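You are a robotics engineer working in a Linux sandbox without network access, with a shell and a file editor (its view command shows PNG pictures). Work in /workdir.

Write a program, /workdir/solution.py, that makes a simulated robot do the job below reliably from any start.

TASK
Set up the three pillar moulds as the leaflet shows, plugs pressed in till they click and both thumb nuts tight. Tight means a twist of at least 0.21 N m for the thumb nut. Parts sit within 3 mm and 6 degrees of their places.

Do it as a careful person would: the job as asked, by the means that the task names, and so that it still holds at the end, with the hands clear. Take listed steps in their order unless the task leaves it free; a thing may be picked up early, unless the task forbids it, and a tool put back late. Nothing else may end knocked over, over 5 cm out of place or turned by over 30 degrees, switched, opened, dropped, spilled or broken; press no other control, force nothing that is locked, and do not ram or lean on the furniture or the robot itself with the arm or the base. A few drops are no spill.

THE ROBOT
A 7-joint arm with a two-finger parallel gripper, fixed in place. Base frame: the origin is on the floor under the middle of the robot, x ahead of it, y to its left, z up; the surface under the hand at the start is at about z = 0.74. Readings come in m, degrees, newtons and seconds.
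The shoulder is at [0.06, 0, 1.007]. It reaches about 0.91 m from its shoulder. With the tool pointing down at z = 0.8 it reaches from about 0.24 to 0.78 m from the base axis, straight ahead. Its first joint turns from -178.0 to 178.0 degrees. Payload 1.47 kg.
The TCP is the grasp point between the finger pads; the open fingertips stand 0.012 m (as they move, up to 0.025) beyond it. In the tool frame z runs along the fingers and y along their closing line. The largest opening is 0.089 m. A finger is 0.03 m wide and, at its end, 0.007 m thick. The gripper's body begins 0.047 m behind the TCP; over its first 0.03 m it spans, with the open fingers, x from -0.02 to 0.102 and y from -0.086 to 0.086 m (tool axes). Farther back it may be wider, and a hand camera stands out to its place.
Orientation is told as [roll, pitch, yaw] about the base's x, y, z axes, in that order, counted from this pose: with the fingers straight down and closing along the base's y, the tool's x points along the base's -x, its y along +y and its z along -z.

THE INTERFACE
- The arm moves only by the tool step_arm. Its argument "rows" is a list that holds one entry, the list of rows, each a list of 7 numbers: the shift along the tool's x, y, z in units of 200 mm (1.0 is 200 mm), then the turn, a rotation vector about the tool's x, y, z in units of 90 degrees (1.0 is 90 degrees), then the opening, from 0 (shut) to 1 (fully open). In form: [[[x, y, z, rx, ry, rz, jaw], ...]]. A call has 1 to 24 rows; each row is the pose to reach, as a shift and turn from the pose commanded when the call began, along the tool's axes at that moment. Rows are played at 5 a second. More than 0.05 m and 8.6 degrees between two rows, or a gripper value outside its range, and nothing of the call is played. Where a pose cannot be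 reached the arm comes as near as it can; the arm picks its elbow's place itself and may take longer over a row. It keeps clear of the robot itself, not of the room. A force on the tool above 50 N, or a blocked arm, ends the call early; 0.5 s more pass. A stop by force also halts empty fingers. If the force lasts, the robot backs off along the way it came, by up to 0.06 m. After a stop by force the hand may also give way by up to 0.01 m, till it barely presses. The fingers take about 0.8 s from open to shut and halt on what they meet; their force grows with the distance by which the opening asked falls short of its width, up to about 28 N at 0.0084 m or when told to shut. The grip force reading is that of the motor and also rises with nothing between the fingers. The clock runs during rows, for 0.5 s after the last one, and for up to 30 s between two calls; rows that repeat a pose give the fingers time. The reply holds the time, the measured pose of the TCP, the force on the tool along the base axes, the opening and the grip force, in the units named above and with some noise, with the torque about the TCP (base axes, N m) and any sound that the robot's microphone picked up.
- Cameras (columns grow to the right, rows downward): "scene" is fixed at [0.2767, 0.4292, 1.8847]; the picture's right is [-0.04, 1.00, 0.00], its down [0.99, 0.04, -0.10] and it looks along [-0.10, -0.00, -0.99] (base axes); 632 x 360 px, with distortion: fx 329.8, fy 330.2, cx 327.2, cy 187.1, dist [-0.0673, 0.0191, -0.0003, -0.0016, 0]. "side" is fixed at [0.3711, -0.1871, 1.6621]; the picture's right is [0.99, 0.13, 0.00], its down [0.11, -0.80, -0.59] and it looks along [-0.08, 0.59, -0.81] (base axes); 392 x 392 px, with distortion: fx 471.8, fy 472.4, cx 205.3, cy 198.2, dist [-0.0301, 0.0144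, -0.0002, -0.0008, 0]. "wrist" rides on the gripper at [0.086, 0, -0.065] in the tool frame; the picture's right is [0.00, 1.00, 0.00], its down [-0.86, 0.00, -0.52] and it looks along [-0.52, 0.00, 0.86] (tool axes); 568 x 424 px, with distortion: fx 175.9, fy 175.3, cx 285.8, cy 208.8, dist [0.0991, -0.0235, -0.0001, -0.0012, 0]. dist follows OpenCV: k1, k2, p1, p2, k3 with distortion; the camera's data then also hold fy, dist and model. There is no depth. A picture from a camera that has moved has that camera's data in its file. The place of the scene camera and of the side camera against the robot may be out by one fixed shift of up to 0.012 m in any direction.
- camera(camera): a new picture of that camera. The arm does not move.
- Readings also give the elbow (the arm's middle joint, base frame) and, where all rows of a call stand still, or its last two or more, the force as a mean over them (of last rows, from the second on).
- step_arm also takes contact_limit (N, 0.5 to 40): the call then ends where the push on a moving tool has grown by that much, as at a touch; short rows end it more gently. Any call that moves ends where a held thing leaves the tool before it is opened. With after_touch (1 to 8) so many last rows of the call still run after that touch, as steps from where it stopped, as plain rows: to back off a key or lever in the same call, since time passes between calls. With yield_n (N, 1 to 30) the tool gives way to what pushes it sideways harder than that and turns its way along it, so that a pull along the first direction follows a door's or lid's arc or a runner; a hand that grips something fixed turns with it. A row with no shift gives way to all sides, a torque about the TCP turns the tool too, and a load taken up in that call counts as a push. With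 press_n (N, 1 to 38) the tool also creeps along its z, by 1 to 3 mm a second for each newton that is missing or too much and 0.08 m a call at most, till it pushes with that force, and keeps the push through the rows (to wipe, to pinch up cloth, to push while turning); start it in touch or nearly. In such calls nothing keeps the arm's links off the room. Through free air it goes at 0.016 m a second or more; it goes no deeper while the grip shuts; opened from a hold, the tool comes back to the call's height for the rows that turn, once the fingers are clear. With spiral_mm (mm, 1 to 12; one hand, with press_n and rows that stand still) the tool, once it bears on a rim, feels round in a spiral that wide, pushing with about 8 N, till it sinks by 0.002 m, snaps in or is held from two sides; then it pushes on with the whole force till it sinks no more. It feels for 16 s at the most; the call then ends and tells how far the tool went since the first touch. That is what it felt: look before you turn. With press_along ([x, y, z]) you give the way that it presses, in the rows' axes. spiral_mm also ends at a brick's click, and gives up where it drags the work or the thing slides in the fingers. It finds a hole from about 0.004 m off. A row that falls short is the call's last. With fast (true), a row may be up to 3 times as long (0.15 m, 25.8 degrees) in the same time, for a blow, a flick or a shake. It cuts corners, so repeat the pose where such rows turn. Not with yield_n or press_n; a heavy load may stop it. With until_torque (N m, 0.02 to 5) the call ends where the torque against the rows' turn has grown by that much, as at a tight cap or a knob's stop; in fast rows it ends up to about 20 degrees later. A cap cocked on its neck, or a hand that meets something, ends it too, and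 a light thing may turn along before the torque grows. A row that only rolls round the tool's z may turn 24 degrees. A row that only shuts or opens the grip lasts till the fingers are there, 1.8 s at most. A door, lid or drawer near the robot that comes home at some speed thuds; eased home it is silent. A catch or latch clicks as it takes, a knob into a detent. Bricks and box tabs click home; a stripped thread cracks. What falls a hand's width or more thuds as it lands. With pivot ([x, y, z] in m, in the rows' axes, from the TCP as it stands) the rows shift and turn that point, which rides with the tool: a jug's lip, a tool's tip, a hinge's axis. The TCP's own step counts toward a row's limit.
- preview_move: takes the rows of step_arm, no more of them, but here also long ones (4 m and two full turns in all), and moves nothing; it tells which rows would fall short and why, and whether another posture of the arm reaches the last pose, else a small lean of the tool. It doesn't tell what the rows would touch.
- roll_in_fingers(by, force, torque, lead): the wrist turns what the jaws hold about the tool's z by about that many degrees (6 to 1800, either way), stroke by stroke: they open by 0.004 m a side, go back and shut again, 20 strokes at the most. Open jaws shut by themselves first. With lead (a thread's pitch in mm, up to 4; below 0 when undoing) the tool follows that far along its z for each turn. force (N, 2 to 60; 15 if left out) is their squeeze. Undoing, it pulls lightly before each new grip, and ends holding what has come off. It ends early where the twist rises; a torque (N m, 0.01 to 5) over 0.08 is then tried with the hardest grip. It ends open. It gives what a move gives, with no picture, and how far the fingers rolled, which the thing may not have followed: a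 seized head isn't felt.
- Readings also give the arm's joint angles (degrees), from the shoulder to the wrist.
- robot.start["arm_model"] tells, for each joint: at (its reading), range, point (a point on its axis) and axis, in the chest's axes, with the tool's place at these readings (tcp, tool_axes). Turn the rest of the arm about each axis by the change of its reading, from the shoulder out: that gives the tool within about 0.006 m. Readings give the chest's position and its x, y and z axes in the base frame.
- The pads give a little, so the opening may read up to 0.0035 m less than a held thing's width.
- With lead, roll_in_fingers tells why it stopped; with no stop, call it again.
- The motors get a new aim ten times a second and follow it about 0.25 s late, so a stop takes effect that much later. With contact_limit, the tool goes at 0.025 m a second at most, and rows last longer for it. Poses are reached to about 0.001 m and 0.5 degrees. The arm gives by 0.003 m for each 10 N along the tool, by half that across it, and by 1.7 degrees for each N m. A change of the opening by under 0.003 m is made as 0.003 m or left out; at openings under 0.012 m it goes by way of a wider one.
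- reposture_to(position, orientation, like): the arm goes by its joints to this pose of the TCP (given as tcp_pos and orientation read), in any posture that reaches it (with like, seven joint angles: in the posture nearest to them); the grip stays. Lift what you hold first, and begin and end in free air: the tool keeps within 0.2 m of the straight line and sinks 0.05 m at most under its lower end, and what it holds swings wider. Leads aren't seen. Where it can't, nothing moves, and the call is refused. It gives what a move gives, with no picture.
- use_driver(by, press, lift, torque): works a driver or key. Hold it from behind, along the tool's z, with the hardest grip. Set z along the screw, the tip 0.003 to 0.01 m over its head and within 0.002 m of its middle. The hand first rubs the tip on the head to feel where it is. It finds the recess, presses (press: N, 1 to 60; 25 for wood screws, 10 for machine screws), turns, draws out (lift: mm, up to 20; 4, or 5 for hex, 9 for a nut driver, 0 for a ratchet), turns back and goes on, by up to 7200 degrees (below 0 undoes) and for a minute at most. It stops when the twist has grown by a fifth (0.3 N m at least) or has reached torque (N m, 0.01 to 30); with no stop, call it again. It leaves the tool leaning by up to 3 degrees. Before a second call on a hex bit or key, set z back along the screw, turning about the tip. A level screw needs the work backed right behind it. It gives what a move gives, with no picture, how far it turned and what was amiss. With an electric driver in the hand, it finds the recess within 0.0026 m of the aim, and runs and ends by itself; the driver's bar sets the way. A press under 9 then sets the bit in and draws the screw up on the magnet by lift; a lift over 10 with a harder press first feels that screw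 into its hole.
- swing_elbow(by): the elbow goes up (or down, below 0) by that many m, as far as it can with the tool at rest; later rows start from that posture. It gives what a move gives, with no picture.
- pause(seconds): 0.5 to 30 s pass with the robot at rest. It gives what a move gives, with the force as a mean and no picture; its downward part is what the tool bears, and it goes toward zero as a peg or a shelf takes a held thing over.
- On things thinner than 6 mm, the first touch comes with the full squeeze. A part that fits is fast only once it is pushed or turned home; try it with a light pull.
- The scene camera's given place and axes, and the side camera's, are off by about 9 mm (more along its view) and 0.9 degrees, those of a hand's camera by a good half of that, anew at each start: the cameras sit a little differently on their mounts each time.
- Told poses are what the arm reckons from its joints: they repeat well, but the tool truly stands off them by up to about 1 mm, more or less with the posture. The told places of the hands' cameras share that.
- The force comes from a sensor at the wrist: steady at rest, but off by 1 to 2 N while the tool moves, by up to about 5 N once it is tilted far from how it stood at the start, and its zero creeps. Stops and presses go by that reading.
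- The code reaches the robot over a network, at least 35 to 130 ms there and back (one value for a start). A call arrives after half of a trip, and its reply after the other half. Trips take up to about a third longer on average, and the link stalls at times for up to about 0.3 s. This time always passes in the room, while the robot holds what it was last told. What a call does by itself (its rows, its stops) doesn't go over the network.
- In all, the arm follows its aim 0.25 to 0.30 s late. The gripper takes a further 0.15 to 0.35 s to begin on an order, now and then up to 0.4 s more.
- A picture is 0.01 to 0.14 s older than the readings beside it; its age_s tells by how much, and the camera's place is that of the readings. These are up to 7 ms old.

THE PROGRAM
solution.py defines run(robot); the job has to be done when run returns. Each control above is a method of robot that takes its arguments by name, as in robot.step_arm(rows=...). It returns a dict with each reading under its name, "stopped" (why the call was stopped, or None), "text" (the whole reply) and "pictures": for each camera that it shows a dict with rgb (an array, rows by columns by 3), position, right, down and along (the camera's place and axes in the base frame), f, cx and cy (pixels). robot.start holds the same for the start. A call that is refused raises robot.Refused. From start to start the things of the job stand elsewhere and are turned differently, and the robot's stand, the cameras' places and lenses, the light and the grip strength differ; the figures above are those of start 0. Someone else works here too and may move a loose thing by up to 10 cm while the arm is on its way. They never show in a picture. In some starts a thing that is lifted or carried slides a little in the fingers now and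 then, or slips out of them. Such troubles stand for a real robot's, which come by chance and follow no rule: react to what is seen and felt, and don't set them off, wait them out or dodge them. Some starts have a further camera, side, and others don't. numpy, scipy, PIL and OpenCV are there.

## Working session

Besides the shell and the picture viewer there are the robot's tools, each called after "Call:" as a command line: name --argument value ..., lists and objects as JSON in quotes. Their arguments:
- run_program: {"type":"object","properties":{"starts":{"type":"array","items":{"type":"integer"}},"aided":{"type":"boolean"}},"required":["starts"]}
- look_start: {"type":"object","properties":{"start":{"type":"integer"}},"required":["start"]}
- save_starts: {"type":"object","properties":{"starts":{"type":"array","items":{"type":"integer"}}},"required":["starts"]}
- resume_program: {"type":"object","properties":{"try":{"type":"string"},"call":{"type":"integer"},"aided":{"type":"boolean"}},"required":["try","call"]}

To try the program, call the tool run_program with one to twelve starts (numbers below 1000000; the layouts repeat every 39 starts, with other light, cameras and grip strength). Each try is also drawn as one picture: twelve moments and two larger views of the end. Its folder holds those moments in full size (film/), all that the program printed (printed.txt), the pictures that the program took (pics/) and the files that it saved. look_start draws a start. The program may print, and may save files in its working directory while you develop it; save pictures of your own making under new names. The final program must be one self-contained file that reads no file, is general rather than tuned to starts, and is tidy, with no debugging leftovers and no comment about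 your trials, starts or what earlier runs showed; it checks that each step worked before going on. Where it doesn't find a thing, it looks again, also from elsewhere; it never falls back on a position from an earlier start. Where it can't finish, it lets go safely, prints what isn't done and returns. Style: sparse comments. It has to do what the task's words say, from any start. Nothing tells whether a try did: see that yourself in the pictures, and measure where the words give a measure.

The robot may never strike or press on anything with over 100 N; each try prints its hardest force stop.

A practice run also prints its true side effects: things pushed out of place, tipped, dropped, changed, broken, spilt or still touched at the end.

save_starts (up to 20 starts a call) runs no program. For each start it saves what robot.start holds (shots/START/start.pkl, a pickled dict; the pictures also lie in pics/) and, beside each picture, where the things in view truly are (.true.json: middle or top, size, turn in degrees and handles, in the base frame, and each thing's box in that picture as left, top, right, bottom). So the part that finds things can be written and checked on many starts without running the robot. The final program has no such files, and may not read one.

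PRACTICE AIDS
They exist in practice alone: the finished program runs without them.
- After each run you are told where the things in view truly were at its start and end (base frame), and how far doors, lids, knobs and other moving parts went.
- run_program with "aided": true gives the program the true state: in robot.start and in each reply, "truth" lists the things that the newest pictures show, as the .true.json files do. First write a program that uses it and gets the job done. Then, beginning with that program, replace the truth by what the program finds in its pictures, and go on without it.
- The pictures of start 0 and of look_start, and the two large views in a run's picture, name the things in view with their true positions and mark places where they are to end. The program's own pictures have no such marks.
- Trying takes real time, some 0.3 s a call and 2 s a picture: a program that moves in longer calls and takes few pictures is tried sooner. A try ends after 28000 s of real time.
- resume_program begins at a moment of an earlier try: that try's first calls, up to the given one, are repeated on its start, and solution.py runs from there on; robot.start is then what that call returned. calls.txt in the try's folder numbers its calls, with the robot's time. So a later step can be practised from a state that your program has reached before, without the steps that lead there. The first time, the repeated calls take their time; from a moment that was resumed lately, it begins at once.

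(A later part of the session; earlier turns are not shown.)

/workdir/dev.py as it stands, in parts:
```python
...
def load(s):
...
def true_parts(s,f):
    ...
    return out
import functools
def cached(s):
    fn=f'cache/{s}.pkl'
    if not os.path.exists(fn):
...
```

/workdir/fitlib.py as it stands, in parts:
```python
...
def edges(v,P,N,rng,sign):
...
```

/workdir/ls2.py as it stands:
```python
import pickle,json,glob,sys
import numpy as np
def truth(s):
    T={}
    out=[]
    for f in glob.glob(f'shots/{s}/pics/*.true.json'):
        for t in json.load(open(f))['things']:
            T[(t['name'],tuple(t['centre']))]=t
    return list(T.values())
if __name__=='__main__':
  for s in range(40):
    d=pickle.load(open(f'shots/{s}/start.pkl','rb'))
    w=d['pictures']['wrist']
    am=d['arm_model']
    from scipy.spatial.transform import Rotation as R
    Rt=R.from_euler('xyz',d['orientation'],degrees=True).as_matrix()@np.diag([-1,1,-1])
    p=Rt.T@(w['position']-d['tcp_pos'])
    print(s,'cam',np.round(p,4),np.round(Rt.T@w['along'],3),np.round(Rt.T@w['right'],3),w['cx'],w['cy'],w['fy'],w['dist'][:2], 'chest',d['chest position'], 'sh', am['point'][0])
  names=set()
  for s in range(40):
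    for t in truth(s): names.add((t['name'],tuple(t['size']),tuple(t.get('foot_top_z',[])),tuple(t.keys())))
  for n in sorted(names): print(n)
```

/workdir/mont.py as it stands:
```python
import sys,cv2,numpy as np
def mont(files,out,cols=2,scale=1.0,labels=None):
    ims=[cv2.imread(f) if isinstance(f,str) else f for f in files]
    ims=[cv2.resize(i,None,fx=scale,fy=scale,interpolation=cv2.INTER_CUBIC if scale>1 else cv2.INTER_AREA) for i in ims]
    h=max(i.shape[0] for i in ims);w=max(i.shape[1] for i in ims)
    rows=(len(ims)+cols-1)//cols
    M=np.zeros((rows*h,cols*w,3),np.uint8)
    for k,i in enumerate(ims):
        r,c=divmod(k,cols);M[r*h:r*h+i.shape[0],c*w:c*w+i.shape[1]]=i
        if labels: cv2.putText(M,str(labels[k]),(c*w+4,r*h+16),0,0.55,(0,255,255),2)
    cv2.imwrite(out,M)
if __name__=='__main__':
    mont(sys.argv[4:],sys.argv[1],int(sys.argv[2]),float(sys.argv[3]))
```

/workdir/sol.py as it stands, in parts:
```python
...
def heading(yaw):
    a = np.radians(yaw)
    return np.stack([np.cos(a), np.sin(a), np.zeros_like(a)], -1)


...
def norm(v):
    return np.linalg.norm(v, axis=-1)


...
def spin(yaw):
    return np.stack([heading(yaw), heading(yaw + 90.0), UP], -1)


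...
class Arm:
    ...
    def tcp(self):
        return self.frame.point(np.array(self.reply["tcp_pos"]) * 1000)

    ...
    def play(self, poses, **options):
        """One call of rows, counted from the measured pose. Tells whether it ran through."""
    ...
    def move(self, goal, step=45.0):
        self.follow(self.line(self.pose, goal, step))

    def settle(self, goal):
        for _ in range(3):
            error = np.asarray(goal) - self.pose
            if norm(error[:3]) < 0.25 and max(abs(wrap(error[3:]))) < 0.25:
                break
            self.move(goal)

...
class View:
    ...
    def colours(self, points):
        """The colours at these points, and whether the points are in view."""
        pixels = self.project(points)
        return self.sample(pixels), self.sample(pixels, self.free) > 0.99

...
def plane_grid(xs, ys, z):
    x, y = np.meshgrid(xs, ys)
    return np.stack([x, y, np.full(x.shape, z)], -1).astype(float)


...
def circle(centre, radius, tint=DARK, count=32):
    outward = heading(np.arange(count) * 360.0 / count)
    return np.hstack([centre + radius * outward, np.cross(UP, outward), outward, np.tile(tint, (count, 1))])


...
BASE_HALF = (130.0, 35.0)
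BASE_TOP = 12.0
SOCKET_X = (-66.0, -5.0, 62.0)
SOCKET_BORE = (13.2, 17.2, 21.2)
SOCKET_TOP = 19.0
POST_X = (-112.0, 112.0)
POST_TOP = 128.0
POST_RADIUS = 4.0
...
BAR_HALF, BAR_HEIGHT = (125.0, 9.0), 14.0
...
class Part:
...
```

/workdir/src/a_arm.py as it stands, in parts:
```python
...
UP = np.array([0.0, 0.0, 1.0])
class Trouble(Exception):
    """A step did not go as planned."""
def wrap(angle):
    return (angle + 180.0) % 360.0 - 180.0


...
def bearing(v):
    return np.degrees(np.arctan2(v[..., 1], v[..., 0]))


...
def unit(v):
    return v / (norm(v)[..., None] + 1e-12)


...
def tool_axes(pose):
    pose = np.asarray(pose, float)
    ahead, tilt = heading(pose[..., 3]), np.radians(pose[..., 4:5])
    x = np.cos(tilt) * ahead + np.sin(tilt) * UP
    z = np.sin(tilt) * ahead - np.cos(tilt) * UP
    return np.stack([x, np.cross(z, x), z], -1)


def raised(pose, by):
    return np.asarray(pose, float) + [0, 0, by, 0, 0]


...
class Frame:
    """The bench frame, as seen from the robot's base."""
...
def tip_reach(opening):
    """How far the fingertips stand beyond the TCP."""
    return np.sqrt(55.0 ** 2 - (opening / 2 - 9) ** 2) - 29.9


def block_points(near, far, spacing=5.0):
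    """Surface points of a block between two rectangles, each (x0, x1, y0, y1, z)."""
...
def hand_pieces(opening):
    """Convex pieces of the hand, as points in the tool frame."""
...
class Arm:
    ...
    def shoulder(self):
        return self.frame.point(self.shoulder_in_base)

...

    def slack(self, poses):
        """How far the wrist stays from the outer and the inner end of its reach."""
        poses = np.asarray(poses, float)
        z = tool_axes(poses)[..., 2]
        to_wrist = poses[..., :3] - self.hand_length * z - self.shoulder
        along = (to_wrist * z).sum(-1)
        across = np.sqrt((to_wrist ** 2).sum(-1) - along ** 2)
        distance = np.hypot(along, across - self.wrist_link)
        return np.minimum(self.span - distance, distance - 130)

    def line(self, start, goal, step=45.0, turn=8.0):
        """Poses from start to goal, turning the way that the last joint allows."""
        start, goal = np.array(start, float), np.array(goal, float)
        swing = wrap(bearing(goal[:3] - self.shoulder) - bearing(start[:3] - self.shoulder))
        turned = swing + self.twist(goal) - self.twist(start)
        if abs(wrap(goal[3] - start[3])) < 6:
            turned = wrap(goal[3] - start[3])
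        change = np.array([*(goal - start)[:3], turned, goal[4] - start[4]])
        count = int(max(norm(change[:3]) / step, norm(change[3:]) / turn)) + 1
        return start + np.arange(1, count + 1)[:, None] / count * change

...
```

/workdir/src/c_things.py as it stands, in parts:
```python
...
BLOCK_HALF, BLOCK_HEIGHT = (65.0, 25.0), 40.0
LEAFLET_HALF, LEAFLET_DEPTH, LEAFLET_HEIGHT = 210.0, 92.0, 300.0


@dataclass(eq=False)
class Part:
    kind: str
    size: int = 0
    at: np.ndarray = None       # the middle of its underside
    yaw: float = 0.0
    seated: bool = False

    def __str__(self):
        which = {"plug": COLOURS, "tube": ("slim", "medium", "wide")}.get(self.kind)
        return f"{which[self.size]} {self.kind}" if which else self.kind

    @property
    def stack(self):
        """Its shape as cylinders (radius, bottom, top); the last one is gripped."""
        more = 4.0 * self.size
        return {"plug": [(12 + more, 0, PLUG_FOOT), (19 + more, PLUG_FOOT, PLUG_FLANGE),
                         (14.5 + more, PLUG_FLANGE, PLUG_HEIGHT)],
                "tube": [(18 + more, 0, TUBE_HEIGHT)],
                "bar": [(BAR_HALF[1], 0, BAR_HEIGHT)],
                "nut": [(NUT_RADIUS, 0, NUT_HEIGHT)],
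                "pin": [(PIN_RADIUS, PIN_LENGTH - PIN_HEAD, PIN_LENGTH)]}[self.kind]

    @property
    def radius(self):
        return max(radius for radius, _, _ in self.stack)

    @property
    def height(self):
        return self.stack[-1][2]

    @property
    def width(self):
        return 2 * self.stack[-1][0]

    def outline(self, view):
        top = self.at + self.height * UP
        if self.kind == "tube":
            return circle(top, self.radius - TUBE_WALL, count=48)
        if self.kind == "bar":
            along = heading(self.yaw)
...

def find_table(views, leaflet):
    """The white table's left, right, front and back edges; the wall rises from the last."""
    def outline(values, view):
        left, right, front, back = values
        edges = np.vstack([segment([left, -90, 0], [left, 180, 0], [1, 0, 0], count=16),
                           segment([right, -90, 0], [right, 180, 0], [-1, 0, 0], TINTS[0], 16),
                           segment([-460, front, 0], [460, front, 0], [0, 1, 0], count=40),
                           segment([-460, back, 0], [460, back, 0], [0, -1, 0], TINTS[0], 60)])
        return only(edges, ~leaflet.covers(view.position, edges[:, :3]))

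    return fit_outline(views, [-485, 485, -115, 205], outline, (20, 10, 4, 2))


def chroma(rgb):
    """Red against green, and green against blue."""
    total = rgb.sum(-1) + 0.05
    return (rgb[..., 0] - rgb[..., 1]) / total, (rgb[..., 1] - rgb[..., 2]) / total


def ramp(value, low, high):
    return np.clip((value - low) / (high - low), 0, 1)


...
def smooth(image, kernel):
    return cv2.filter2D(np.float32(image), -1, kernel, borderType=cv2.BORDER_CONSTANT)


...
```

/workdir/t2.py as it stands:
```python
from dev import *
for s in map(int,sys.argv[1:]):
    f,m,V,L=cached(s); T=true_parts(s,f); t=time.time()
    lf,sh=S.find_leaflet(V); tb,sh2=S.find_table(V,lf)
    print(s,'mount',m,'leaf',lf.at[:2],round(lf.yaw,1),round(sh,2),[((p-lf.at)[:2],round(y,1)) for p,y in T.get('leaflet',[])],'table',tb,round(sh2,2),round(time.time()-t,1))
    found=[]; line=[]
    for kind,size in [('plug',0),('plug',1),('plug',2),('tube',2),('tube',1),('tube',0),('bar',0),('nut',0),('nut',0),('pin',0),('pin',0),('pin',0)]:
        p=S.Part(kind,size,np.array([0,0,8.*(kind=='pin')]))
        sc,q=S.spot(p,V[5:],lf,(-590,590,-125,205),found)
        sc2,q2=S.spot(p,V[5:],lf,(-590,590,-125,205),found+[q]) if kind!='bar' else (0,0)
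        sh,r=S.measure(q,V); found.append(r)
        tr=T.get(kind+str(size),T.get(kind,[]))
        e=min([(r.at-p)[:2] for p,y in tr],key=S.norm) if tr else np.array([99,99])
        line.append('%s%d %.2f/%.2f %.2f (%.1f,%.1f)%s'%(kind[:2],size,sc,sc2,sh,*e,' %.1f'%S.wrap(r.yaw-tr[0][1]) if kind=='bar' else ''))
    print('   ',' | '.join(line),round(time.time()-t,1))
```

View /workdir/v/a.png

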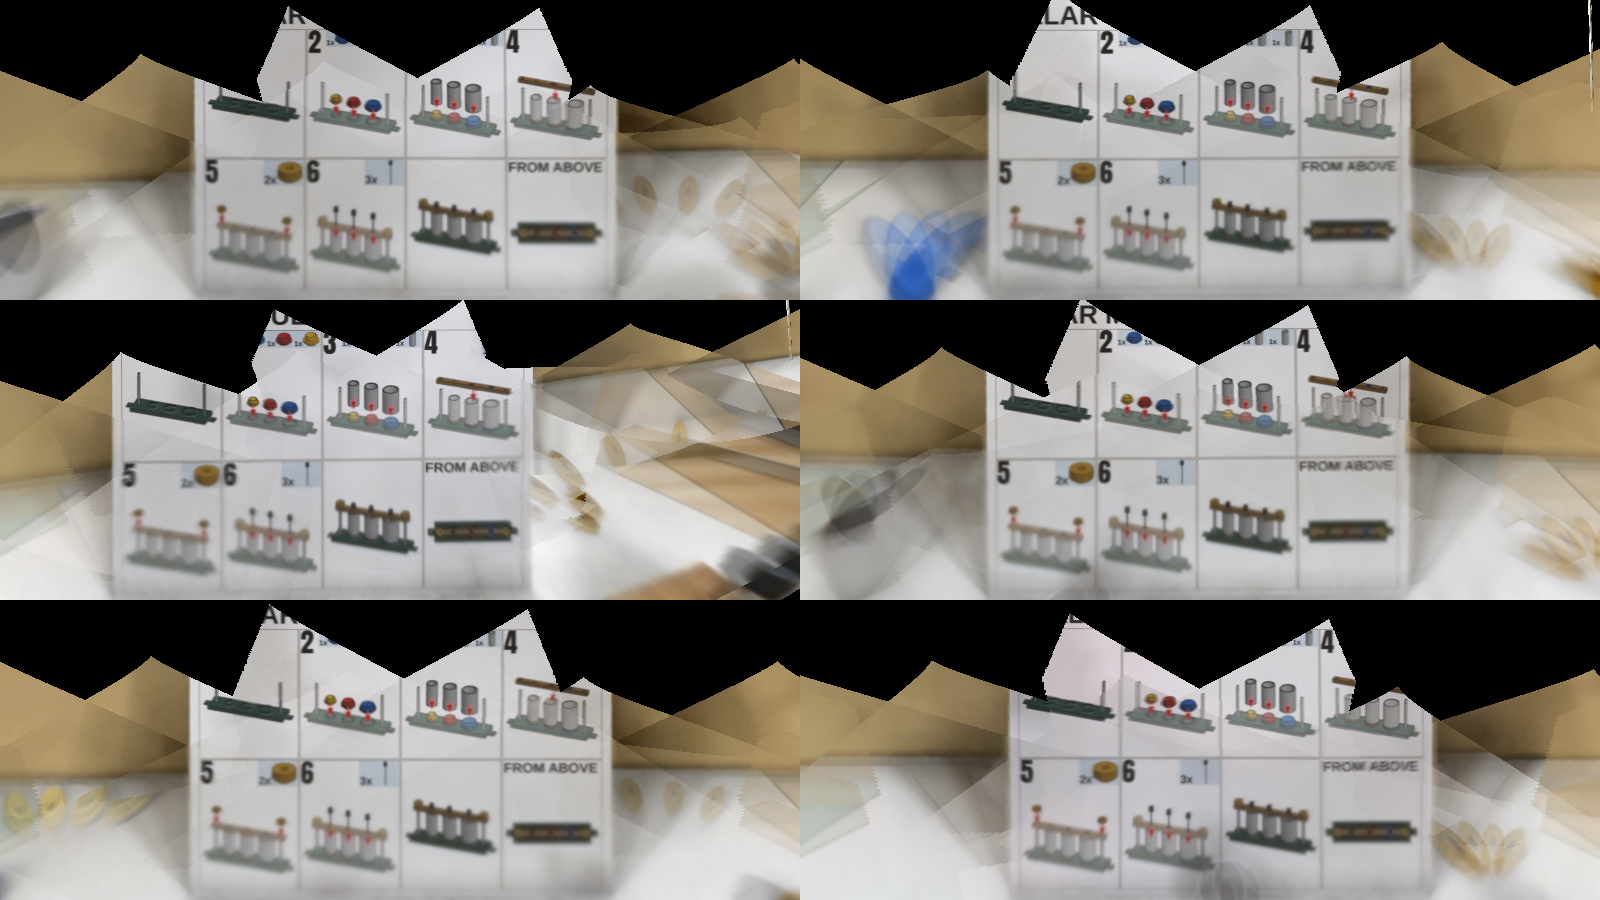

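```bash
cd /workdir && python3 - <<'EOF'
s=open('src/c_things.py').read()
i=s.index('@dataclass\nclass Leaflet'); j=s.index('def find_table')
s=s[:i]+'''@dataclass
class Leaflet:
    at: np.ndarray              # the middle of its front foot edge
    yaw: float

    def face(self, xs, zs):
        x, z = np.meshgrid(xs, zs)
        return self.at + np.stack([x, z * LEAFLET_LEAN, z], -1) @ spin(self.yaw).T

    def local(self, points):
        """Along its foot, in front of its leaning face, and up."""
        x, y, z = np.moveaxis((points - self.at) @ spin(self.yaw), -1, 0)
        return x, (z * LEAFLET_LEAN - y) / np.hypot(1, LEAFLET_LEAN), z

    def distance(self, points):
        x, ahead, z = self.local(points)
        gaps = np.stack([ahead, abs(x) - LEAFLET_HALF, z - LEAFLET_HEIGHT], -1)
        return norm(np.maximum(gaps, 0)) + np.minimum(gaps.max(-1), 0)

    def covers(self, eye, points):
        (eye_x, near, _), (x, far, _) = self.local(eye), self.local(points)
        across = eye_x + (x - eye_x) * near / np.maximum(near - far, 1e-6)
        return (far < 4) & (np.minimum(abs(across), abs(x)) < LEAFLET_HALF + 2)


def find_leaflet(views):
    """Its face is the plane on which the views agree; its sides show against the tan wall."""
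    def agreement(guess):
        face = Leaflet(np.array([0, guess[0], 0]), guess[1]).face(np.arange(-120, 121, 3), np.arange(15, 200, 3))
        prints = []
        for view in near:
            rgb, seen = view.colours(face)
            grey = np.log(rgb.mean(-1) + 0.1)
            detail = np.clip(grey - cv2.GaussianBlur(grey, (0, 0), 4), -0.15, 0.15)
            prints.append(detail * cv2.erode(np.float32(seen), np.ones((5, 5))))
        return (sum(prints) ** 2 - sum(one ** 2 for one in prints)).sum()

    near = [view for view in views if abs(view.position[0]) < 200]
    y, yaw = max(itertools.product(range(50, 170, 5), range(-15, 16, 3)), key=agreement)
    y, yaw = max(itertools.product(range(y - 4, y + 5), range(yaw - 2, yaw + 3)), key=agreement)
    leaflet = Leaflet(np.array([0.0, y, 0.0]), yaw)
    xs = np.arange(-450, 451)
    face = leaflet.face(xs, np.arange(130, 230, 3))
    step = np.r_[np.ones(25), -np.ones(25)]
    score = np.zeros(len(xs))
    for view in views:
        rgb, seen = view.colours(face)
        tan = ramp(chroma(rgb)[1], 0.02, 0.08)
        score += (smooth(tan, step[None]) * (smooth(seen, abs(step)[None]) > 49.5)).sum(0)
    width = int(2 * LEAFLET_HALF)
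    middle = xs[np.argmax(score[:-width] - score[width:])] + LEAFLET_HALF
    return Leaflet(leaflet.at + middle * heading(yaw), yaw)


'''+s[j:]
s=s.replace("LEAFLET_HALF, LEAFLET_DEPTH, LEAFLET_HEIGHT = 210.0, 92.0, 300.0","LEAFLET_HALF, LEAFLET_HEIGHT, LEAFLET_LEAN = 210.0, 300.0, 0.17")
open('src/c_things.py','w').write(s)
s=open('t2.py').read()
s=s.replace("lf,sh=S.find_leaflet(V);","lf=S.find_leaflet(V);").replace("round(lf.yaw,1),round(sh,2),[((p-lf.at)[:2],round(y,1))","lf.yaw,[((p-47.5*S.heading(y+90)-lf.at)[:2],round(float(y)))")
open('t2.py','w').write(s)
EOF
python3 t2.py 0 17 19 22 35 36 | sed 's/pl0.*ba0/ba0/'
```

```text
0 mount [-0.52  0.27  2.6  -3.49 -5.01  5.67] leaf [  5.   111.91] -1 [(array([-0.39,  0.7 ]), -1)] table [-485.39  485.06 -114.11  207.56] 0.95 1.9
    ba0 0.94/0.00 1.00 (0.4,-1.1) -0.1 | nu0 0.91/0.87 0.78 (-0.4,-0.3) | nu0 0.87/0.46 0.78 (-0.1,-1.2) | pi0 0.90/0.87 0.93 (0.9,-2.2) | pi0 0.87/0.86 0.86 (0.8,-1.0) | pi0 0.86/0.68 0.93 (0.8,-1.3) 20.8
17 mount [-6.31 -5.35 -1.61  0.36 -8.97 -1.71] leaf [ -2. 113.] 0 [] table [-485.44  486.32 -114.3   207.63] 0.97 3.1
    ba0 0.95/0.00 1.00 (-0.7,-0.0) -0.2 | nu0 0.88/0.87 0.83 (-0.8,0.8) | nu0 0.87/0.44 0.83 (-1.2,0.7) | pi0 0.95/0.93 0.79 (0.7,-0.4) | pi0 0.93/0.91 0.80 (-0.4,-0.1) | pi0 0.91/0.64 0.81 (0.4,0.2) 20.7
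19 mount [ 1.24  0.96  4.53  4.3  -0.4   6.46] leaf [-77.7  85.8] -5 [(array([0.64, 0.38]), -6)] table [-486.19  485.73 -114.07  207.84] 0.93 2.3
    ba0 0.94/0.00 1.00 (0.5,0.4) 0.5 | nu0 0.89/0.87 0.86 (0.4,1.2) | nu0 0.87/0.49 0.72 (1.4,-1.2) | pi0 0.89/0.87 0.87 (0.8,-0.1) | pi0 0.87/0.86 0.85 (1.3,-0.0) | pi0 0.86/0.68 0.93 (0.9,-0.8) 21.3
22 mount [-3.41 -0.18 -1.18  2.17 -1.38  9.09] leaf [ -3.   104.95] 1 [(array([-0.87,  0.02]), 1)] table [-485.4   485.32 -114.06  207.6 ] 0.97 2.1
    ba0 0.92/0.00 1.00 (-0.4,0.0) 0.3 | nu0 0.89/0.60 0.89 (0.1,0.2) | nu0 0.60/0.44 0.75 (0.2,0.7) | pi0 0.92/0.89 0.79 (1.2,-0.0) | pi0 0.89/0.85 0.93 (1.4,-0.8) | pi0 0.85/0.71 0.84 (1.1,-0.7) 20.6
35 mount [-3.8   2.76 -4.17 -8.28  2.13 -5.75] leaf [ -1. 113.] 0 [] table [-486.96  487.52 -114.73  208.39] 0.97 1.8
    ba0 0.92/0.00 0.99 (0.2,0.8) -0.4 | nu0 0.91/0.88 0.76 (-0.1,2.1) | nu0 0.88/0.38 0.86 (0.5,2.0) | pi0 0.92/0.88 0.88 (-0.1,1.2) | pi0 0.88/0.86 0.86 (0.3,0.5) | pi0 0.86/0.68 0.82 (-0.4,-0.1) 19.7
36 mount [-2.04  3.16  7.08 -0.96 -2.64  6.37] leaf [20. 95.] 0 [(array([0.22, 0.41]), 0)] table [-485.75  484.56 -114.23  207.56] 0.96 2.6
    ba0 0.92/0.00 1.00 (-0.7,0.3) -0.1 | nu0 0.90/0.67 0.78 (-0.7,-0.1) | nu0 0.67/0.39 0.70 (-1.1,-0.1) | pi0 0.94/0.92 0.85 (0.8,-0.9) | pi0 0.92/0.90 0.90 (0.4,-1.0) | pi0 0.90/0.70 0.90 (0.7,-0.5) 20.5
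```

```bash
cd /workdir && cat > src/d_plan.py <<'EOF'

# ---------------------------------------------------------------- planning

STEPS = ("plug", "tube", "bar", "nut", "pin")
SEAT_Z = {"plug": 12.0, "tube": 24.5, "bar": 104.5, "nut": 128.0, "pin": 21.0}
GRIP_Z = {"plug": 14.5, "tube": 50.0, "bar": 3.0, "nut": 3.0, "pin": 101.0}
STEEPEST_FIT = {"plug": 0, "tube": 20, "bar": 20, "nut": 0, "pin": 20}
TILTS = (0, 10, 20, -10, 30, -20, 40, 50, 56)
CARRY_Z = 150.0
PLAY = 12.0


@dataclass
class Grasp:
    yaw: float
    tilt: float = 0.0
    along: float = 0.0          # how far from its middle the bar is held
    cost: float = 0.0

    def pose(self, part):
        """The hand's pose with the part between the shut fingers."""
        axes = tool_axes([0, 0, 0, self.yaw, self.tilt])
        off_middle = -np.clip(0.3 * self.tilt, -10, 10)
        corner = (15.5 - abs(off_middle)) * abs(axes[2, 0])
        crossing = part.at + self.along * heading(part.yaw) + (GRIP_Z[part.kind] + corner) * UP
        return np.array([*(crossing - axes @ [off_middle, 0, tip_reach(part.width)]), self.yaw, self.tilt])


def solid(part):
    """A part as an upright prism: x, y, yaw, half length, half width, rounding, top."""
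    top = part.at[2] + part.height
    if part.kind == "bar":
        return (*part.at[:2], part.yaw, *BAR_HALF, 0, top)
    return (*part.at[:2], 0, 0, 0, part.radius, top)


def solid_distance(points, shape):
    x, y, yaw, length, width, rounding, top = shape
    flat = abs((points[..., :2] - [x, y]) @ spin(yaw)[:2, :2]) - [length, width]
    side = norm(np.maximum(flat, 0)) + np.minimum(flat.max(-1), 0) - rounding
    above = points[..., 2] - top
    return np.hypot(np.maximum(side, 0), np.maximum(above, 0)) + np.minimum(np.maximum(side, above), 0)


@functools.lru_cache(None)
def hand_points(opening):
    return np.vstack(hand_pieces(opening))


def body_points(part):
    if part.kind == "bar":
        ends = (-BAR_HALF[0], BAR_HALF[0], -BAR_HALF[1], BAR_HALF[1])
        return part.at + block_points((*ends, 0), (*ends, BAR_HEIGHT), 8) @ spin(part.yaw).T
    return np.vstack([circle(part.at + z * UP, part.radius, count=12)[:, :3] for z in (0, part.height)])


@dataclass
class Bench:
    """What stands where, and how the hand can get at it."""
    arm: Arm
    leaflet: Leaflet
    edges: np.ndarray
    parts: list = field(default_factory=list)
    block: tuple = None

    def loose(self, kind=None):
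        return [part for part in self.parts if not part.seated and kind in (None, part.kind)]

    def without(self, *parts):
        return replace(self, parts=[part for part in self.parts if part not in parts])

    def plus(self, *parts):
        return replace(self, parts=self.parts + list(parts))

    def solids(self):
        fixed = [(0, 0, 0, *BASE_HALF, 0, BASE_TOP), (0, 0, 0, 146, 11, 0, 8)]
        fixed += [(x, 0, 0, 0, 0, bore + 4, SOCKET_TOP) for x, bore in zip(SOCKET_X, SOCKET_BORE)]
        fixed += [(x, 0, 0, 0, 0, POST_RADIUS, POST_TOP) for x in POST_X]
        fixed += [(edge + side * 270, 0, 0, 130, 300, 0, 130) for edge, side in zip(self.edges[:2], (-1, 1))]
        return fixed + [solid(part) for part in self.parts] + ([self.block] if self.block else [])

    def gap(self, points, enough=25.0):
        """The least distance from these points to anything but the table top."""
        least = min(enough, self.edges[3] - points[:, 1].max(), self.leaflet.distance(points).min())
        low, high = points.min(0), points.max(0)
        for shape in self.solids():
            reach = np.hypot(*shape[3:5]) + shape[5] + least
            if low[2] < shape[6] + least and (low[:2] - reach < shape[:2]).all() and (high[:2] + reach > shape[:2]).all():
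                near = points[points[:, 2] < shape[6] + max(least, 1)]
                least = min(least, solid_distance(near, shape).min(initial=least))
        return least

    def clearance(self, pose, opening, load=None):
        """The room round the hand, the wrist and a load given in the tool frame."""
        axes = tool_axes(pose)
        points = hand_points(round(opening))
        points = pose[:3] + (points if load is None else np.vstack([points, load])) @ axes.T
        if points[-2500:, 2].min() < 6 and load is None:
            return -1.0
        least = self.gap(points)
        if abs(pose[4]) > 25:
            least = min(least, self.gap(self.arm.forearm(pose), 80) - 55)
        return least

    def strain(self, part, grasp):
        """What a grasp costs in room and reach; infinite if it can't be made."""
        pose = grasp.pose(part)
        high = raised(pose, CARRY_Z - part.at[2])
        slack = self.arm.slack([pose, high]).min()
        twist = abs(self.arm.twist(pose))
        if slack < 8 or twist > 168:
            return np.inf
        room = self.clearance(pose, part.width + PLAY)
        if room < 2.5:
            return np.inf
        return 0.12 * max(0, 18 - room) ** 2 + 0.4 * max(0, 30 - slack) + 0.3 * max(0, twist - 135) + 0.01 * twist

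    def grasps(self, part, tilts, alongs=None):
        """The best grasp of a part at each of these tilts that allows one."""
        others = self.without(part)
        bar = part.kind == "bar"
        for tilt in tilts:
            options = [Grasp(yaw, tilt, along)
                       for yaw in ((part.yaw, part.yaw + 180) if bar else range(-180, 180, 10))
                       for along in (alongs or ((0, -20, 20, -40, 40) if bar else (0,)))]
            for option in options:
                option.cost = others.strain(part, option) + 0.15 * abs(option.along)
            best = min(options, key=lambda option: option.cost)
            if np.isfinite(best.cost):
                yield best

    def can_take(self, part, tilts=TILTS):
        return next(self.grasps(part, tilts), None) is not None

    def seat(self, part):
        """The part as it is to stand just after it has been put in."""
        x = {"bar": 0.0}.get(part.kind, SOCKET_X[part.size])
        if part.kind in ("nut", "pin"):
            taken = [other.at[0] for other in self.parts if other.seated and other.kind == part.kind]
            x = next(x for x in (POST_X if part.kind == "nut" else SOCKET_X) if all(abs(x - used) > 20 for used in taken))
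        return replace(part, at=np.array([x, 0.0, SEAT_Z[part.kind]]), yaw=0.0, seated=True)

    def after(self, kinds):
        """The bench once all parts of these kinds are in place."""
        bench = self
        for part in self.loose():
            if part.kind in kinds:
                bench = bench.without(part).plus(bench.seat(part))
        return bench

    def release(self, part, grasp, goal):
        """The best way to set a part, held by that grasp, down as goal."""
        bench = self.without(part)
        if goal.seated:
            bench = bench.without(*[other for other in self.parts if other.kind == "plug" and part.kind == "tube"])
        yaws = [goal.yaw + grasp.yaw - part.yaw] if part.kind == "bar" else range(-180, 180, 10)
        options = [replace(grasp, yaw=yaw) for yaw in yaws]
        for option in options:
            option.cost = bench.strain(goal, option)
        return min(options, key=lambda option: option.cost)

    def fitting(self, part):
        """The cheapest way from where a part stands straight to its seat: cost, grasp, goal."""
        goal, best = self.seat(part), (np.inf, None, None)
        for tilt in [tilt for tilt in TILTS if abs(tilt) <= STEEPEST_FIT[part.kind]]:
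            if abs(tilt) < best[0]:
                for grasp in self.grasps(part, [tilt]):
                    cost = grasp.cost + self.release(part, grasp, goal).cost + abs(tilt)
                    best = min(best, (cost, grasp, goal), key=lambda way: way[0])
        return best

    def clearing(self, part):
        """The cheapest way to move a part to where it is easy to take: cost, grasp, goal."""
        others = self.without(part)
        then = others.after(STEPS[:STEPS.index(part.kind)])
        left, right, front, back = self.edges
        spots = plane_grid(np.arange(left + 60, right - 59, 20), np.arange(front + 45, back - 70, 15), 0).reshape(-1, 3)
        goals = [replace(part, at=at, yaw=0.0 if abs(wrap(part.yaw)) < 90 else 180.0) for at in spots]
        room = np.array([min(bench.gap(body_points(goal) * [1, 1, 0], 70) for bench in (others, then)) for goal in goals])
        costs = (70 - room) + 0.05 * norm(spots - part.at) + 0.1 * abs(spots[:, 1])
        goals = [goals[k] for k in np.argsort(costs) if room[k] > 15]
        ways = sorted(self.grasps(part, TILTS), key=lambda grasp: grasp.cost + 0.5 * abs(grasp.tilt))
        for grasp in ways[:3]:
            for goal in goals[:40]:
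                if self.release(part, grasp, goal).cost < 25 and then.plus(goal).fitting(goal)[0] < 45:
                    return grasp.cost + 0.5 * abs(grasp.tilt), grasp, goal
        return np.inf, None, None

    def next_move(self):
        """What to take next, how, and where it goes."""
        kind = next(kind for kind in STEPS if self.loose(kind))
        movable = [part for part in self.loose() if part.kind != "pin"]
        for part in movable:
            earlier = STEPS[:STEPS.index(part.kind)]
            if part.kind != kind and abs(part.at[0]) < 300 and not self.after(earlier).can_take(part):
                cost, grasp, goal = self.clearing(part)
                if grasp:
                    return part, grasp, goal
        ways = [(*self.fitting(part), part) for part in self.loose(kind)]
        if min(way[0] for way in ways) > 45:
            ways += [(cost + 45, grasp, goal, part) for part in self.loose(kind) if part in movable
                     for cost, grasp, goal in [self.clearing(part)]]
        cost, grasp, goal, part = min(ways, key=lambda way: way[0])
        if np.isfinite(cost):
            return part, grasp, goal
        for part in sorted(movable, key=lambda part: min(norm(part.at - other.at) for other in self.loose(kind))):
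            freed = self.without(part)
            if any(np.isfinite(freed.fitting(other)[0]) or freed.can_take(other) and not self.can_take(other)
                   for other in freed.loose(kind)):
                cost, grasp, goal = self.clearing(part)
                if grasp:
                    return part, grasp, goal
        raise Trouble(f"the hand finds no room to take and fit a {kind}")

    def route(self, start, goal, opening, load=None):
        """Poses to go through from start to goal, clear of everything."""
        def room(pose):
            return min(self.clearance(pose, opening, load), self.arm.slack(pose) + 4)

        def length(a, b):
            return len(self.arm.line(a, b)) + 4

        start, goal = np.array(start, float), np.array(goal, float)
        needed = min(12.0, room(start) - 1, room(goal) - 1)
        z = max(start[2], goal[2])
        hubs = [np.array([x, y, z, end[3], tilt])
                for end in (start, goal) for y in (-15.0, -55.0)
                for x in (end[0], 0.6 * end[0] + 0.4 * self.arm.shoulder[0])
                for tilt in {round(end[4]), round(end[4]) if load is not None else 0}]
        nodes = [start, goal] + [hub for hub in hubs if room(hub) >= 12 and abs(self.arm.twist(hub)) < 172]
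        queue, reached = [(0, [0])], set()
        while queue:
            _, path = heapq.heappop(queue)
            if path[-1] in reached:
                continue
            if len(path) > 1 and any(room(pose) < needed for pose in self.arm.line(nodes[path[-2]], nodes[path[-1]], 20, 6)):
                continue
            if path[-1] == 1:
                return [nodes[k] for k in path[1:]]
            reached.add(path[-1])
            so_far = sum(length(nodes[a], nodes[b]) for a, b in zip(path, path[1:]))
            for k in set(range(len(nodes))) - reached:
                rest = length(nodes[k], goal) if k != 1 else 0
                heapq.heappush(queue, (so_far + length(nodes[path[-1]], nodes[k]) + rest, path + [k]))
        raise Trouble("there is no clear way for the hand")

EOF
python3 - <<'EOF'
s=open('/workdir/src/a_arm.py').read()
s=s.replace("import functools\n","import functools\nimport heapq\n")
i=s.index('    def slack(self'); j=s.index('    def line(self')
s=s[:i]+'''    def wrist(self, poses):
        """Where the forearm ends, and where the hand's axis passes it."""
        poses = np.asarray(poses, float)
        z = tool_axes(poses)[..., 2]
        head = poses[..., :3] - self.hand_length * z
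        back = self.shoulder - head
        return head + self.wrist_link * unit(back - (back * z).sum(-1)[..., None] * z), head

    def forearm(self, pose):
        wrist, head = self.wrist(pose)
        return np.vstack([np.linspace(head, wrist, 4), np.linspace(wrist, (wrist + self.shoulder) / 2, 10)])

    def slack(self, poses):
        """How far the wrist stays from the outer and the inner end of its reach."""
        distance = norm(self.wrist(poses)[0] - self.shoulder)
        return np.minimum(self.span - distance, distance - 110)

'''+s[j:]
open('/workdir/src/a_arm.py','w').write(s)
EOF
cat > t3.py <<'EOF'
from dev import *
B=pickle.load(open('bases.pkl','rb'))
def bench(s):
    class R: start=pickle.load(open(f'shots/{s}/start.pkl','rb'))
    arm=S.Arm(R); o,yaw=B[s]
    f=S.Frame(np.array([o[0]*1000,o[1]*1000,740]),np.round(np.degrees(yaw)/45)*45-90); lf=None
    if glob.glob(f'runs/*_start{s}/log.pkl'): f,m,V,L=cached(s); lf=S.find_leaflet(V)
    arm.frame=f; T=true_parts(s,f)
    if lf is None:
        lf=S.Leaflet(np.array([0,110.,0]),0)
        for p,y in T.get('leaflet',[]): lf=S.Leaflet((p-47.5*S.heading(y+90))*[1,1,0],y)
    parts=[S.Part(k.rstrip('012'),int(k[-1]) if k[-1] in '012' else 0,p*[1,1,0]+[0,0,8*(k=='pin')],y if k=='bar' else 0) for k,l in T.items() if k not in('leaflet','block') for p,y in l]
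    P=np.array([p.at for p in parts if p.kind=='pin']); d=max([a-b for a in P for b in P],key=S.norm)
    return S.Bench(arm,lf,np.array([-485,485,-114,max(207,max(p.at[1]+p.radius+1 for p in parts))]),parts,(*P.mean(0)[:2],S.bearing(d),65,25,0,40))
if __name__=='__main__':
  for s in map(int,sys.argv[1:]):
    b=bench(s); t=time.time(); out=[]; pose=np.array([300,-20,300,90,0.]); pose[0]=b.arm.shoulder[0]
    try:
        for _ in range(25):
            if not b.loose(): break
            part,g,goal=b.next_move(); r=b.release(part,g,goal)
            A=S.raised(g.pose(part),150-part.at[2]); C=S.raised(r.pose(goal),150-goal.at[2])
            n1=len(b.route(pose,A,part.width+12)); load=(S.body_points(part)-g.pose(part)[:3])@S.tool_axes(A)
            n2=len(b.without(part).route(A,C,part.width,load)); pose=C
            out.append('%s%d%s %d/%d:%d>%d:%d%s'%(part.kind[:2],part.size,'' if goal.seated else '*(%d,%d)'%tuple(goal.at[:2]),g.yaw,g.tilt,g.cost,r.yaw,r.cost,"'"*(n1+n2-2)))
            b=b.without(part).plus(goal)
    except S.Trouble as e: out.append('FAIL '+str(e)+str([(str(p),p.at[:2].round()) for p in b.loose()][:3]))
    print(s,len(b.parts),' '.join(out),'%.0fs'%(time.time()-t),flush=True)
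EOF
python3 t3.py 0 17 19 22 35 36
```

```text
0 12 pl0 -120/0:21>170:9 pl2*(-285,-24) 140/10:0>140:0 pl2 140/0:0>20:8 pl1*(-325,6) 130/20:0>140:0 pl1 140/0:4>140:8 tu1 130/0:0>110:0 tu0 120/0:0>160:0 tu2*(-385,6) 140/40:0>140:0 tu2 140/10:8>160:0 ba0 15/0:0>0:26 nu0 -60/0:1>-180:0' FAIL the hand finds no room to take and fit a nut[('pin', array([244.,  63.])), ('pin', array([285.,  63.])), ('pin', array([324.,  65.]))] 31s
17 12 pl1 120/0:0>70:8 pl0 100/0:0>170:10 pl2 -130/0:2>20:8'' tu1 120/0:0>70:0' tu2 110/0:0>30:0 tu0 140/0:10>20:0'' ba0 -9/0:0>0:26 nu0*(355,-54) 60/50:1>40:0 nu0 40/0:6>0:1 FAIL the hand finds no room to take and fit a nut[('pin', array([198.,  40.])), ('pin', array([237.,  43.])), ('pin', array([277.,  47.]))] 19s
19 12 pl2 90/0:0>20:8 pl0 140/0:0>170:10 pl1 160/0:5>140:8 tu0 130/0:0>150:0 tu2 130/0:0>140:0 tu1 130/0:0>160:0 ba0 0/0:0>0:26 nu0 50/0:0>-180:0 nu0 30/0:0>0:1'' pi0 10/0:0>-180:18' pi0 10/0:0>-180:18' pi0 80/0:0>-180:18'' 9s
22 12 pl2 130/0:0>20:8 pl0 100/0:0>150:22 pl1*(-405,-9) 140/10:0>140:0 pl1 140/0:8>140:8 tu1 100/0:0>100:0 tu0 -130/-10:3>170:0 tu2 140/20:1>20:0' ba0 -3/0:0>0:26 nu0 60/0:0>-180:0 nu0*(415,-69) -60/-10:1>50:0' nu0 50/0:0>0:1 pi0 20/0:0>-180:18'' pi0 20/0:0>-180:18' pi0 70/0:0>-180:18' 12s
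35 12 pl1 -90/0:14>100:8 pl0*(415,6) 90/50:3>60:0'' pl0 60/0:0>170:10 FAIL the hand finds no room to take and fit a plug[('slim tube', array([-395.,  -46.])), ('pin', array([186.,  46.])), ('pin', array([225.,  39.]))] 21s
36 12 pl2 130/0:0>-10:8 pl1 140/0:0>40:9 pl0 140/0:0>-180:10 tu2 150/0:0>140:0 tu1 120/0:0>30:1 tu0 -100/0:29>160:0 ba0 6/0:0>0:26 nu0 50/0:0>-180:0 nu0 -30/0:23>0:1'' pi0 20/0:0>-180:18' pi0 20/0:0>-180:18'' pi0 70/0:0>-180:18' 9s
```

```bash
cd /workdir && cat > x_wall.py <<'EOF'

def run(robot):
    arm=Arm(robot); arm.frame=Frame(np.array([384.6,50.0,740.]),-90.)
    arm.move([0,-20,330,-60,0]); 
    for yaw,tilt,w in ((90,60,0),(90,45,0),(90,25,0),(90,0,0),(45,0,0),(0,0,0),(0,0,40),(0,0,88),(-45,0,40),(-90,0,40),(-90,-10,40),(-90,-20,40),(-90,-30,40)):
        arm.opening=w
        pose=np.array([350,0,210,yaw,tilt],float)
        ext=(hand_points(w)@tool_axes(pose).T)[:,1].max()
        pose[1]=min(60,190-ext); arm.move([350,min(arm.pose[1],60),210,*arm.pose[3:]]); arm.move(pose)
        pose[1]=195-ext; arm.move(pose); arm.settle(pose)
        arm.play(arm.line(arm.pose,pose+[0,70,0,0,0],3),contact_limit=1.5)
        print(yaw,tilt,w,'model ext %.1f wall %.1f'%(ext,arm.tcp[1]+ext),arm.reply['contact_force'],bool(arm.reply['stopped']),arm.pose.round(1))
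        arm.move(pose-[0,10,0,0,0])
EOF
python3 -c "import dev" && cat sol.py x_wall.py > solution.py
```

```text
(no output)
```

Call:
run_program --starts '[9]'

```text
start 9: the program crashed; ended at 49 s after 27 calls; force stops 0; side effects: none; picture: runs/012_start9/film.png
truly, at the start (base frame, m): slim mould tube middle [0.439, 0.131, 0.78], turned 58.0 degrees; wick pin middle [0.417, -0.206, 0.806], turned 96.0 degrees; medium mould tube middle [0.42, 0.461, 0.78], turned 111.0 degrees; wick pin middle [0.421, -0.246, 0.806], turned 96.0 degrees; wide mould tube middle [0.504, 0.383, 0.78], turned -176.0 degrees; wick pin middle [0.425, -0.285, 0.806], turned 96.0 degrees; wick bar middle [0.313, -0.146, 0.747], turned 101.0 degrees; mould plug middle [0.316, 0.344, 0.752], turned 145.0 degrees; mould plug middle [0.405, 0.354, 0.752], turned 112.0 degrees; mould plug middle [0.432, 0.264, 0.752], turned -51.0 degrees; thumb nut middle [0.455, 0.02, 0.747], turned 71.0 degrees; thumb nut middle [0.532, -0.385, 0.747], turned 98.0 degrees; mould leaflet middle [0.547, 0.034, 0.89], turned -89.0 degrees
truly, at the end (base frame, m): slim mould tube middle [0.439, 0.131, 0.78], turned 58.0 degrees; wick pin middle [0.417, -0.206, 0.806], turned 96.0 degrees; medium mould tube middle [0.42, 0.461, 0.78], turned 111.0 degrees; wick pin middle [0.421, -0.246, 0.806], turned 96.0 degrees; wide mould tube middle [0.504, 0.383, 0.78], turned -176.0 degrees; wick pin middle [0.425, -0.285, 0.806], turned 96.0 degrees; wick bar middle [0.313, -0.146, 0.747], turned 101.0 degrees; mould plug middle [0.316, 0.344, 0.752], turned 145.0 degrees; mould plug middle [0.405, 0.354, 0.752], turned 112.0 degrees; mould plug middle [0.432, 0.264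, 0.752], turned -51.0 degrees; thumb nut middle [0.455, 0.02, 0.747], turned 71.0 degrees; thumb nut middle [0.532, -0.385, 0.747], turned 98.0 degrees; pin block middle [0.422, -0.245, 0.76], turned -84.0 degrees; mould leaflet middle [0.547, 0.034, 0.89], turned -89.0 degrees; corner post middle [0.25, -0.605, 0.81], turned -90.0 degrees; corner post middle [0.25, -0.655, 0.81], turned -90.0 degrees
90 60 0 model ext 28.8 wall 215.7 [-0.3, 0.1, 0.7] True [350.4 186.9 209.9  90.1  60. ]
90 45 0 model ext 37.5 wall 225.1 [-0.4, 0.0, 0.5] True [351.2 187.6 210.6  90.   45.4]
90 25 0 model ext 76.1 wall 229.8 [0.0, 0.1, 0.1] True [350.4 153.7 210.1  90.   25. ]
Traceback (most recent call last):
  File "solution.py", line 965, in run
    pose[1]=min(60,190-ext); arm.move([350,min(arm.pose[1],60),210,*arm.pose[3:]]); arm.move(pose)
                                                                                    ~~~~~~~~^^^^^^
  File "solution.py", line 209, in move
    self.follow(self.line(self.pose, goal, step))
    ~~~~~~~~~~~^^^^^^^^^^^^^^^^^^^^^^^^^^^^^^^^^^
  File "solution.py", line 206, in follow
    raise Trouble(self.reply["stopped"] or "a pose is out of reach")
<run_path>.Trouble: a pose is out of reach
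```

```bash
cd /workdir && tail -12 runs/012_start9/calls.txt | cut -c1-420; wc -l sol.py src/*
```

```text
16 34.7 s step_arm
17 35.7 s step_arm
18 36.9 s step_arm
19 38.3 s step_arm
20 39.5 s step_arm
21 40.4 s step_arm
22 41.4 s step_arm
23 42.4 s step_arm
24 45.7 s step_arm
25 46.7 s step_arm
26 47.9 s step_arm
27 49.3 s step_arm
  956 sol.py
  220 src/a_arm.py
  243 src/b_view.py
  247 src/c_things.py
  246 src/d_plan.py
   59 src/x_survey.py
 1971 total
```

View /workdir/runs/012_start9/film.png

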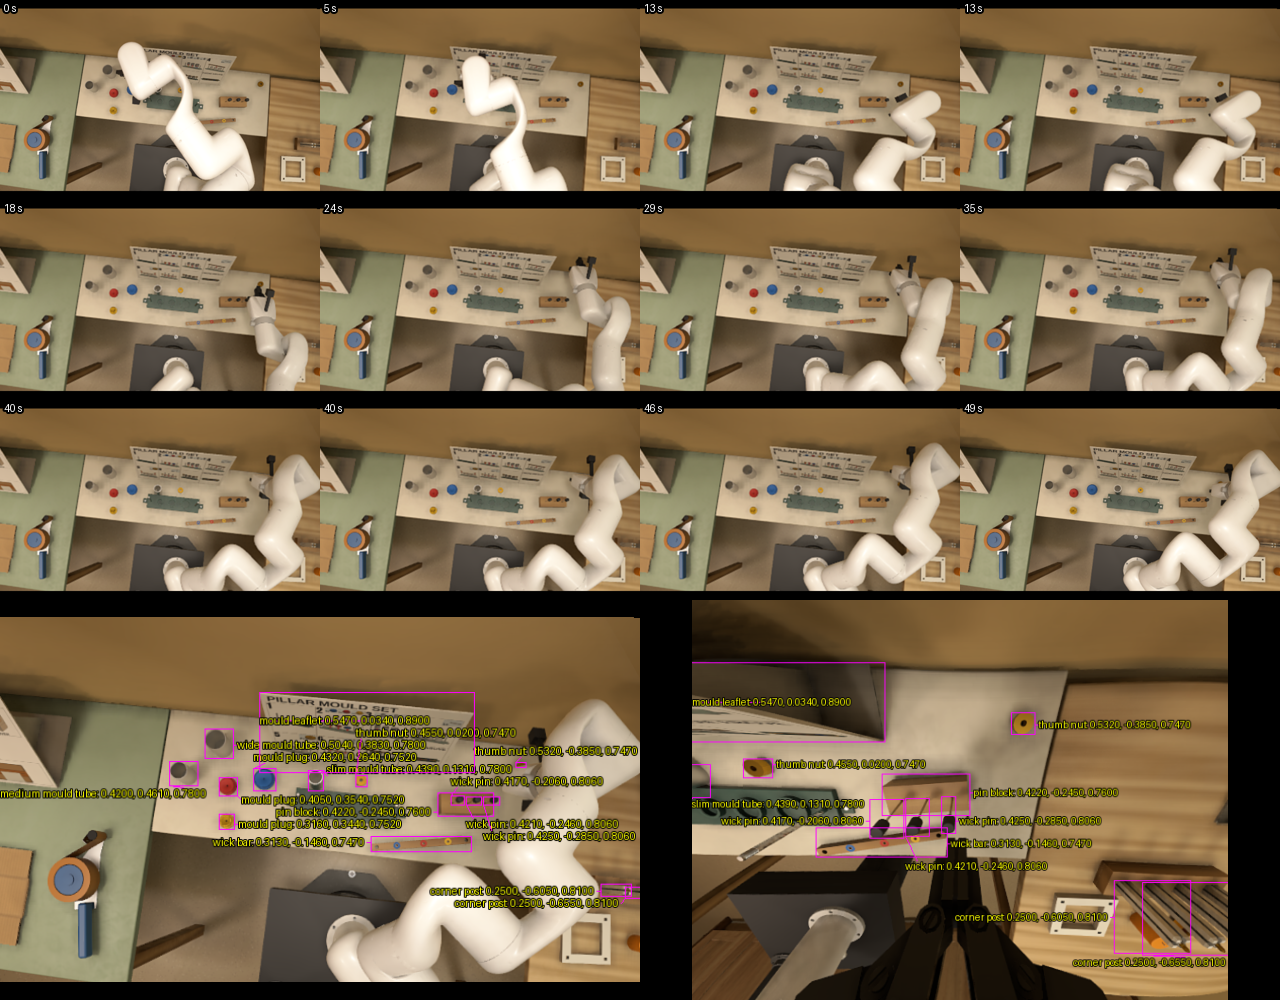

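```bash
cd /workdir && cat > x_wall.py <<'EOF'

import pickle
def run(robot):
    arm=Arm(robot); arm.frame=Frame(np.array([384.6,50.0,740.]),-90.); log=[]
    def slow(goal):
        L=arm.line(arm.pose,goal)
        for k in range(0,len(L),3):
            ok=arm.play(L[k:k+3]); log.append((arm.pose,arm.reply['joint angles'],arm.reply['elbow']))
            if not ok: print('short',arm.pose.round()); break
        print(np.round(goal),np.int32(arm.reply['joint angles']))
    arm.move([0,-20,330,-60,0])
    for yaw,tilt,w in ((-90,0,40),(-90,-12,40),(-90,-25,40),(-45,0,40),(0,0,0),(0,0,40),(0,0,88),(45,0,0),(90,0,0),(90,12,0)):
        arm.opening=w
        pose=np.array([350,0,210,yaw,tilt],float)
        ext=(hand_points(w)@tool_axes(pose).T)[:,1].max()
        pose[1]=min(60,190-ext); arm.move([350,min(arm.pose[1],60),210,*arm.pose[3:]]); arm.move(pose)
        pose[1]=205-ext; arm.move(pose); arm.settle(pose)
        arm.play(arm.line(arm.pose,pose+[0,60,0,0,0],3),contact_limit=2.5)
        print(yaw,tilt,w,'model ext %.1f true %.1f'%(ext,215.7-arm.tcp[1]),bool(arm.reply['stopped']),np.int32(arm.reply['joint angles']))
        arm.move(pose-[0,10,0,0,0])
    arm.move([350,0,210,50,0])
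    r=robot.preview_move(rows=[[[0,0,0,0,0.5,0,0],[0.5,0,0,0,0.5,0,0],[3.5,0,0,0,0.5,0,0]]]); print({k:v for k,v in r.items() if k!='text'})
    log.append((arm.pose,arm.reply['joint angles'],arm.reply['elbow']))
    for g in ([350,100,210,50,55],[350,100,210,50,0],[350,100,210,80,50],[350,100,210,80,0],[0,-20,210,90,0],[-400,100,210,130,50],[-400,100,210,100,50],[-400,100,210,100,0],[0,-20,210,90,0]):
        slow(g)
    r=robot.swing_elbow(by=0.3); arm.reply=r; print(r['joint angles'],r['elbow'])
    pickle.dump((robot.start['arm_model'],log),open('joints.pkl','wb'))
EOF
cat sol.py x_wall.py > solution.py
```

```text
(no output)
```

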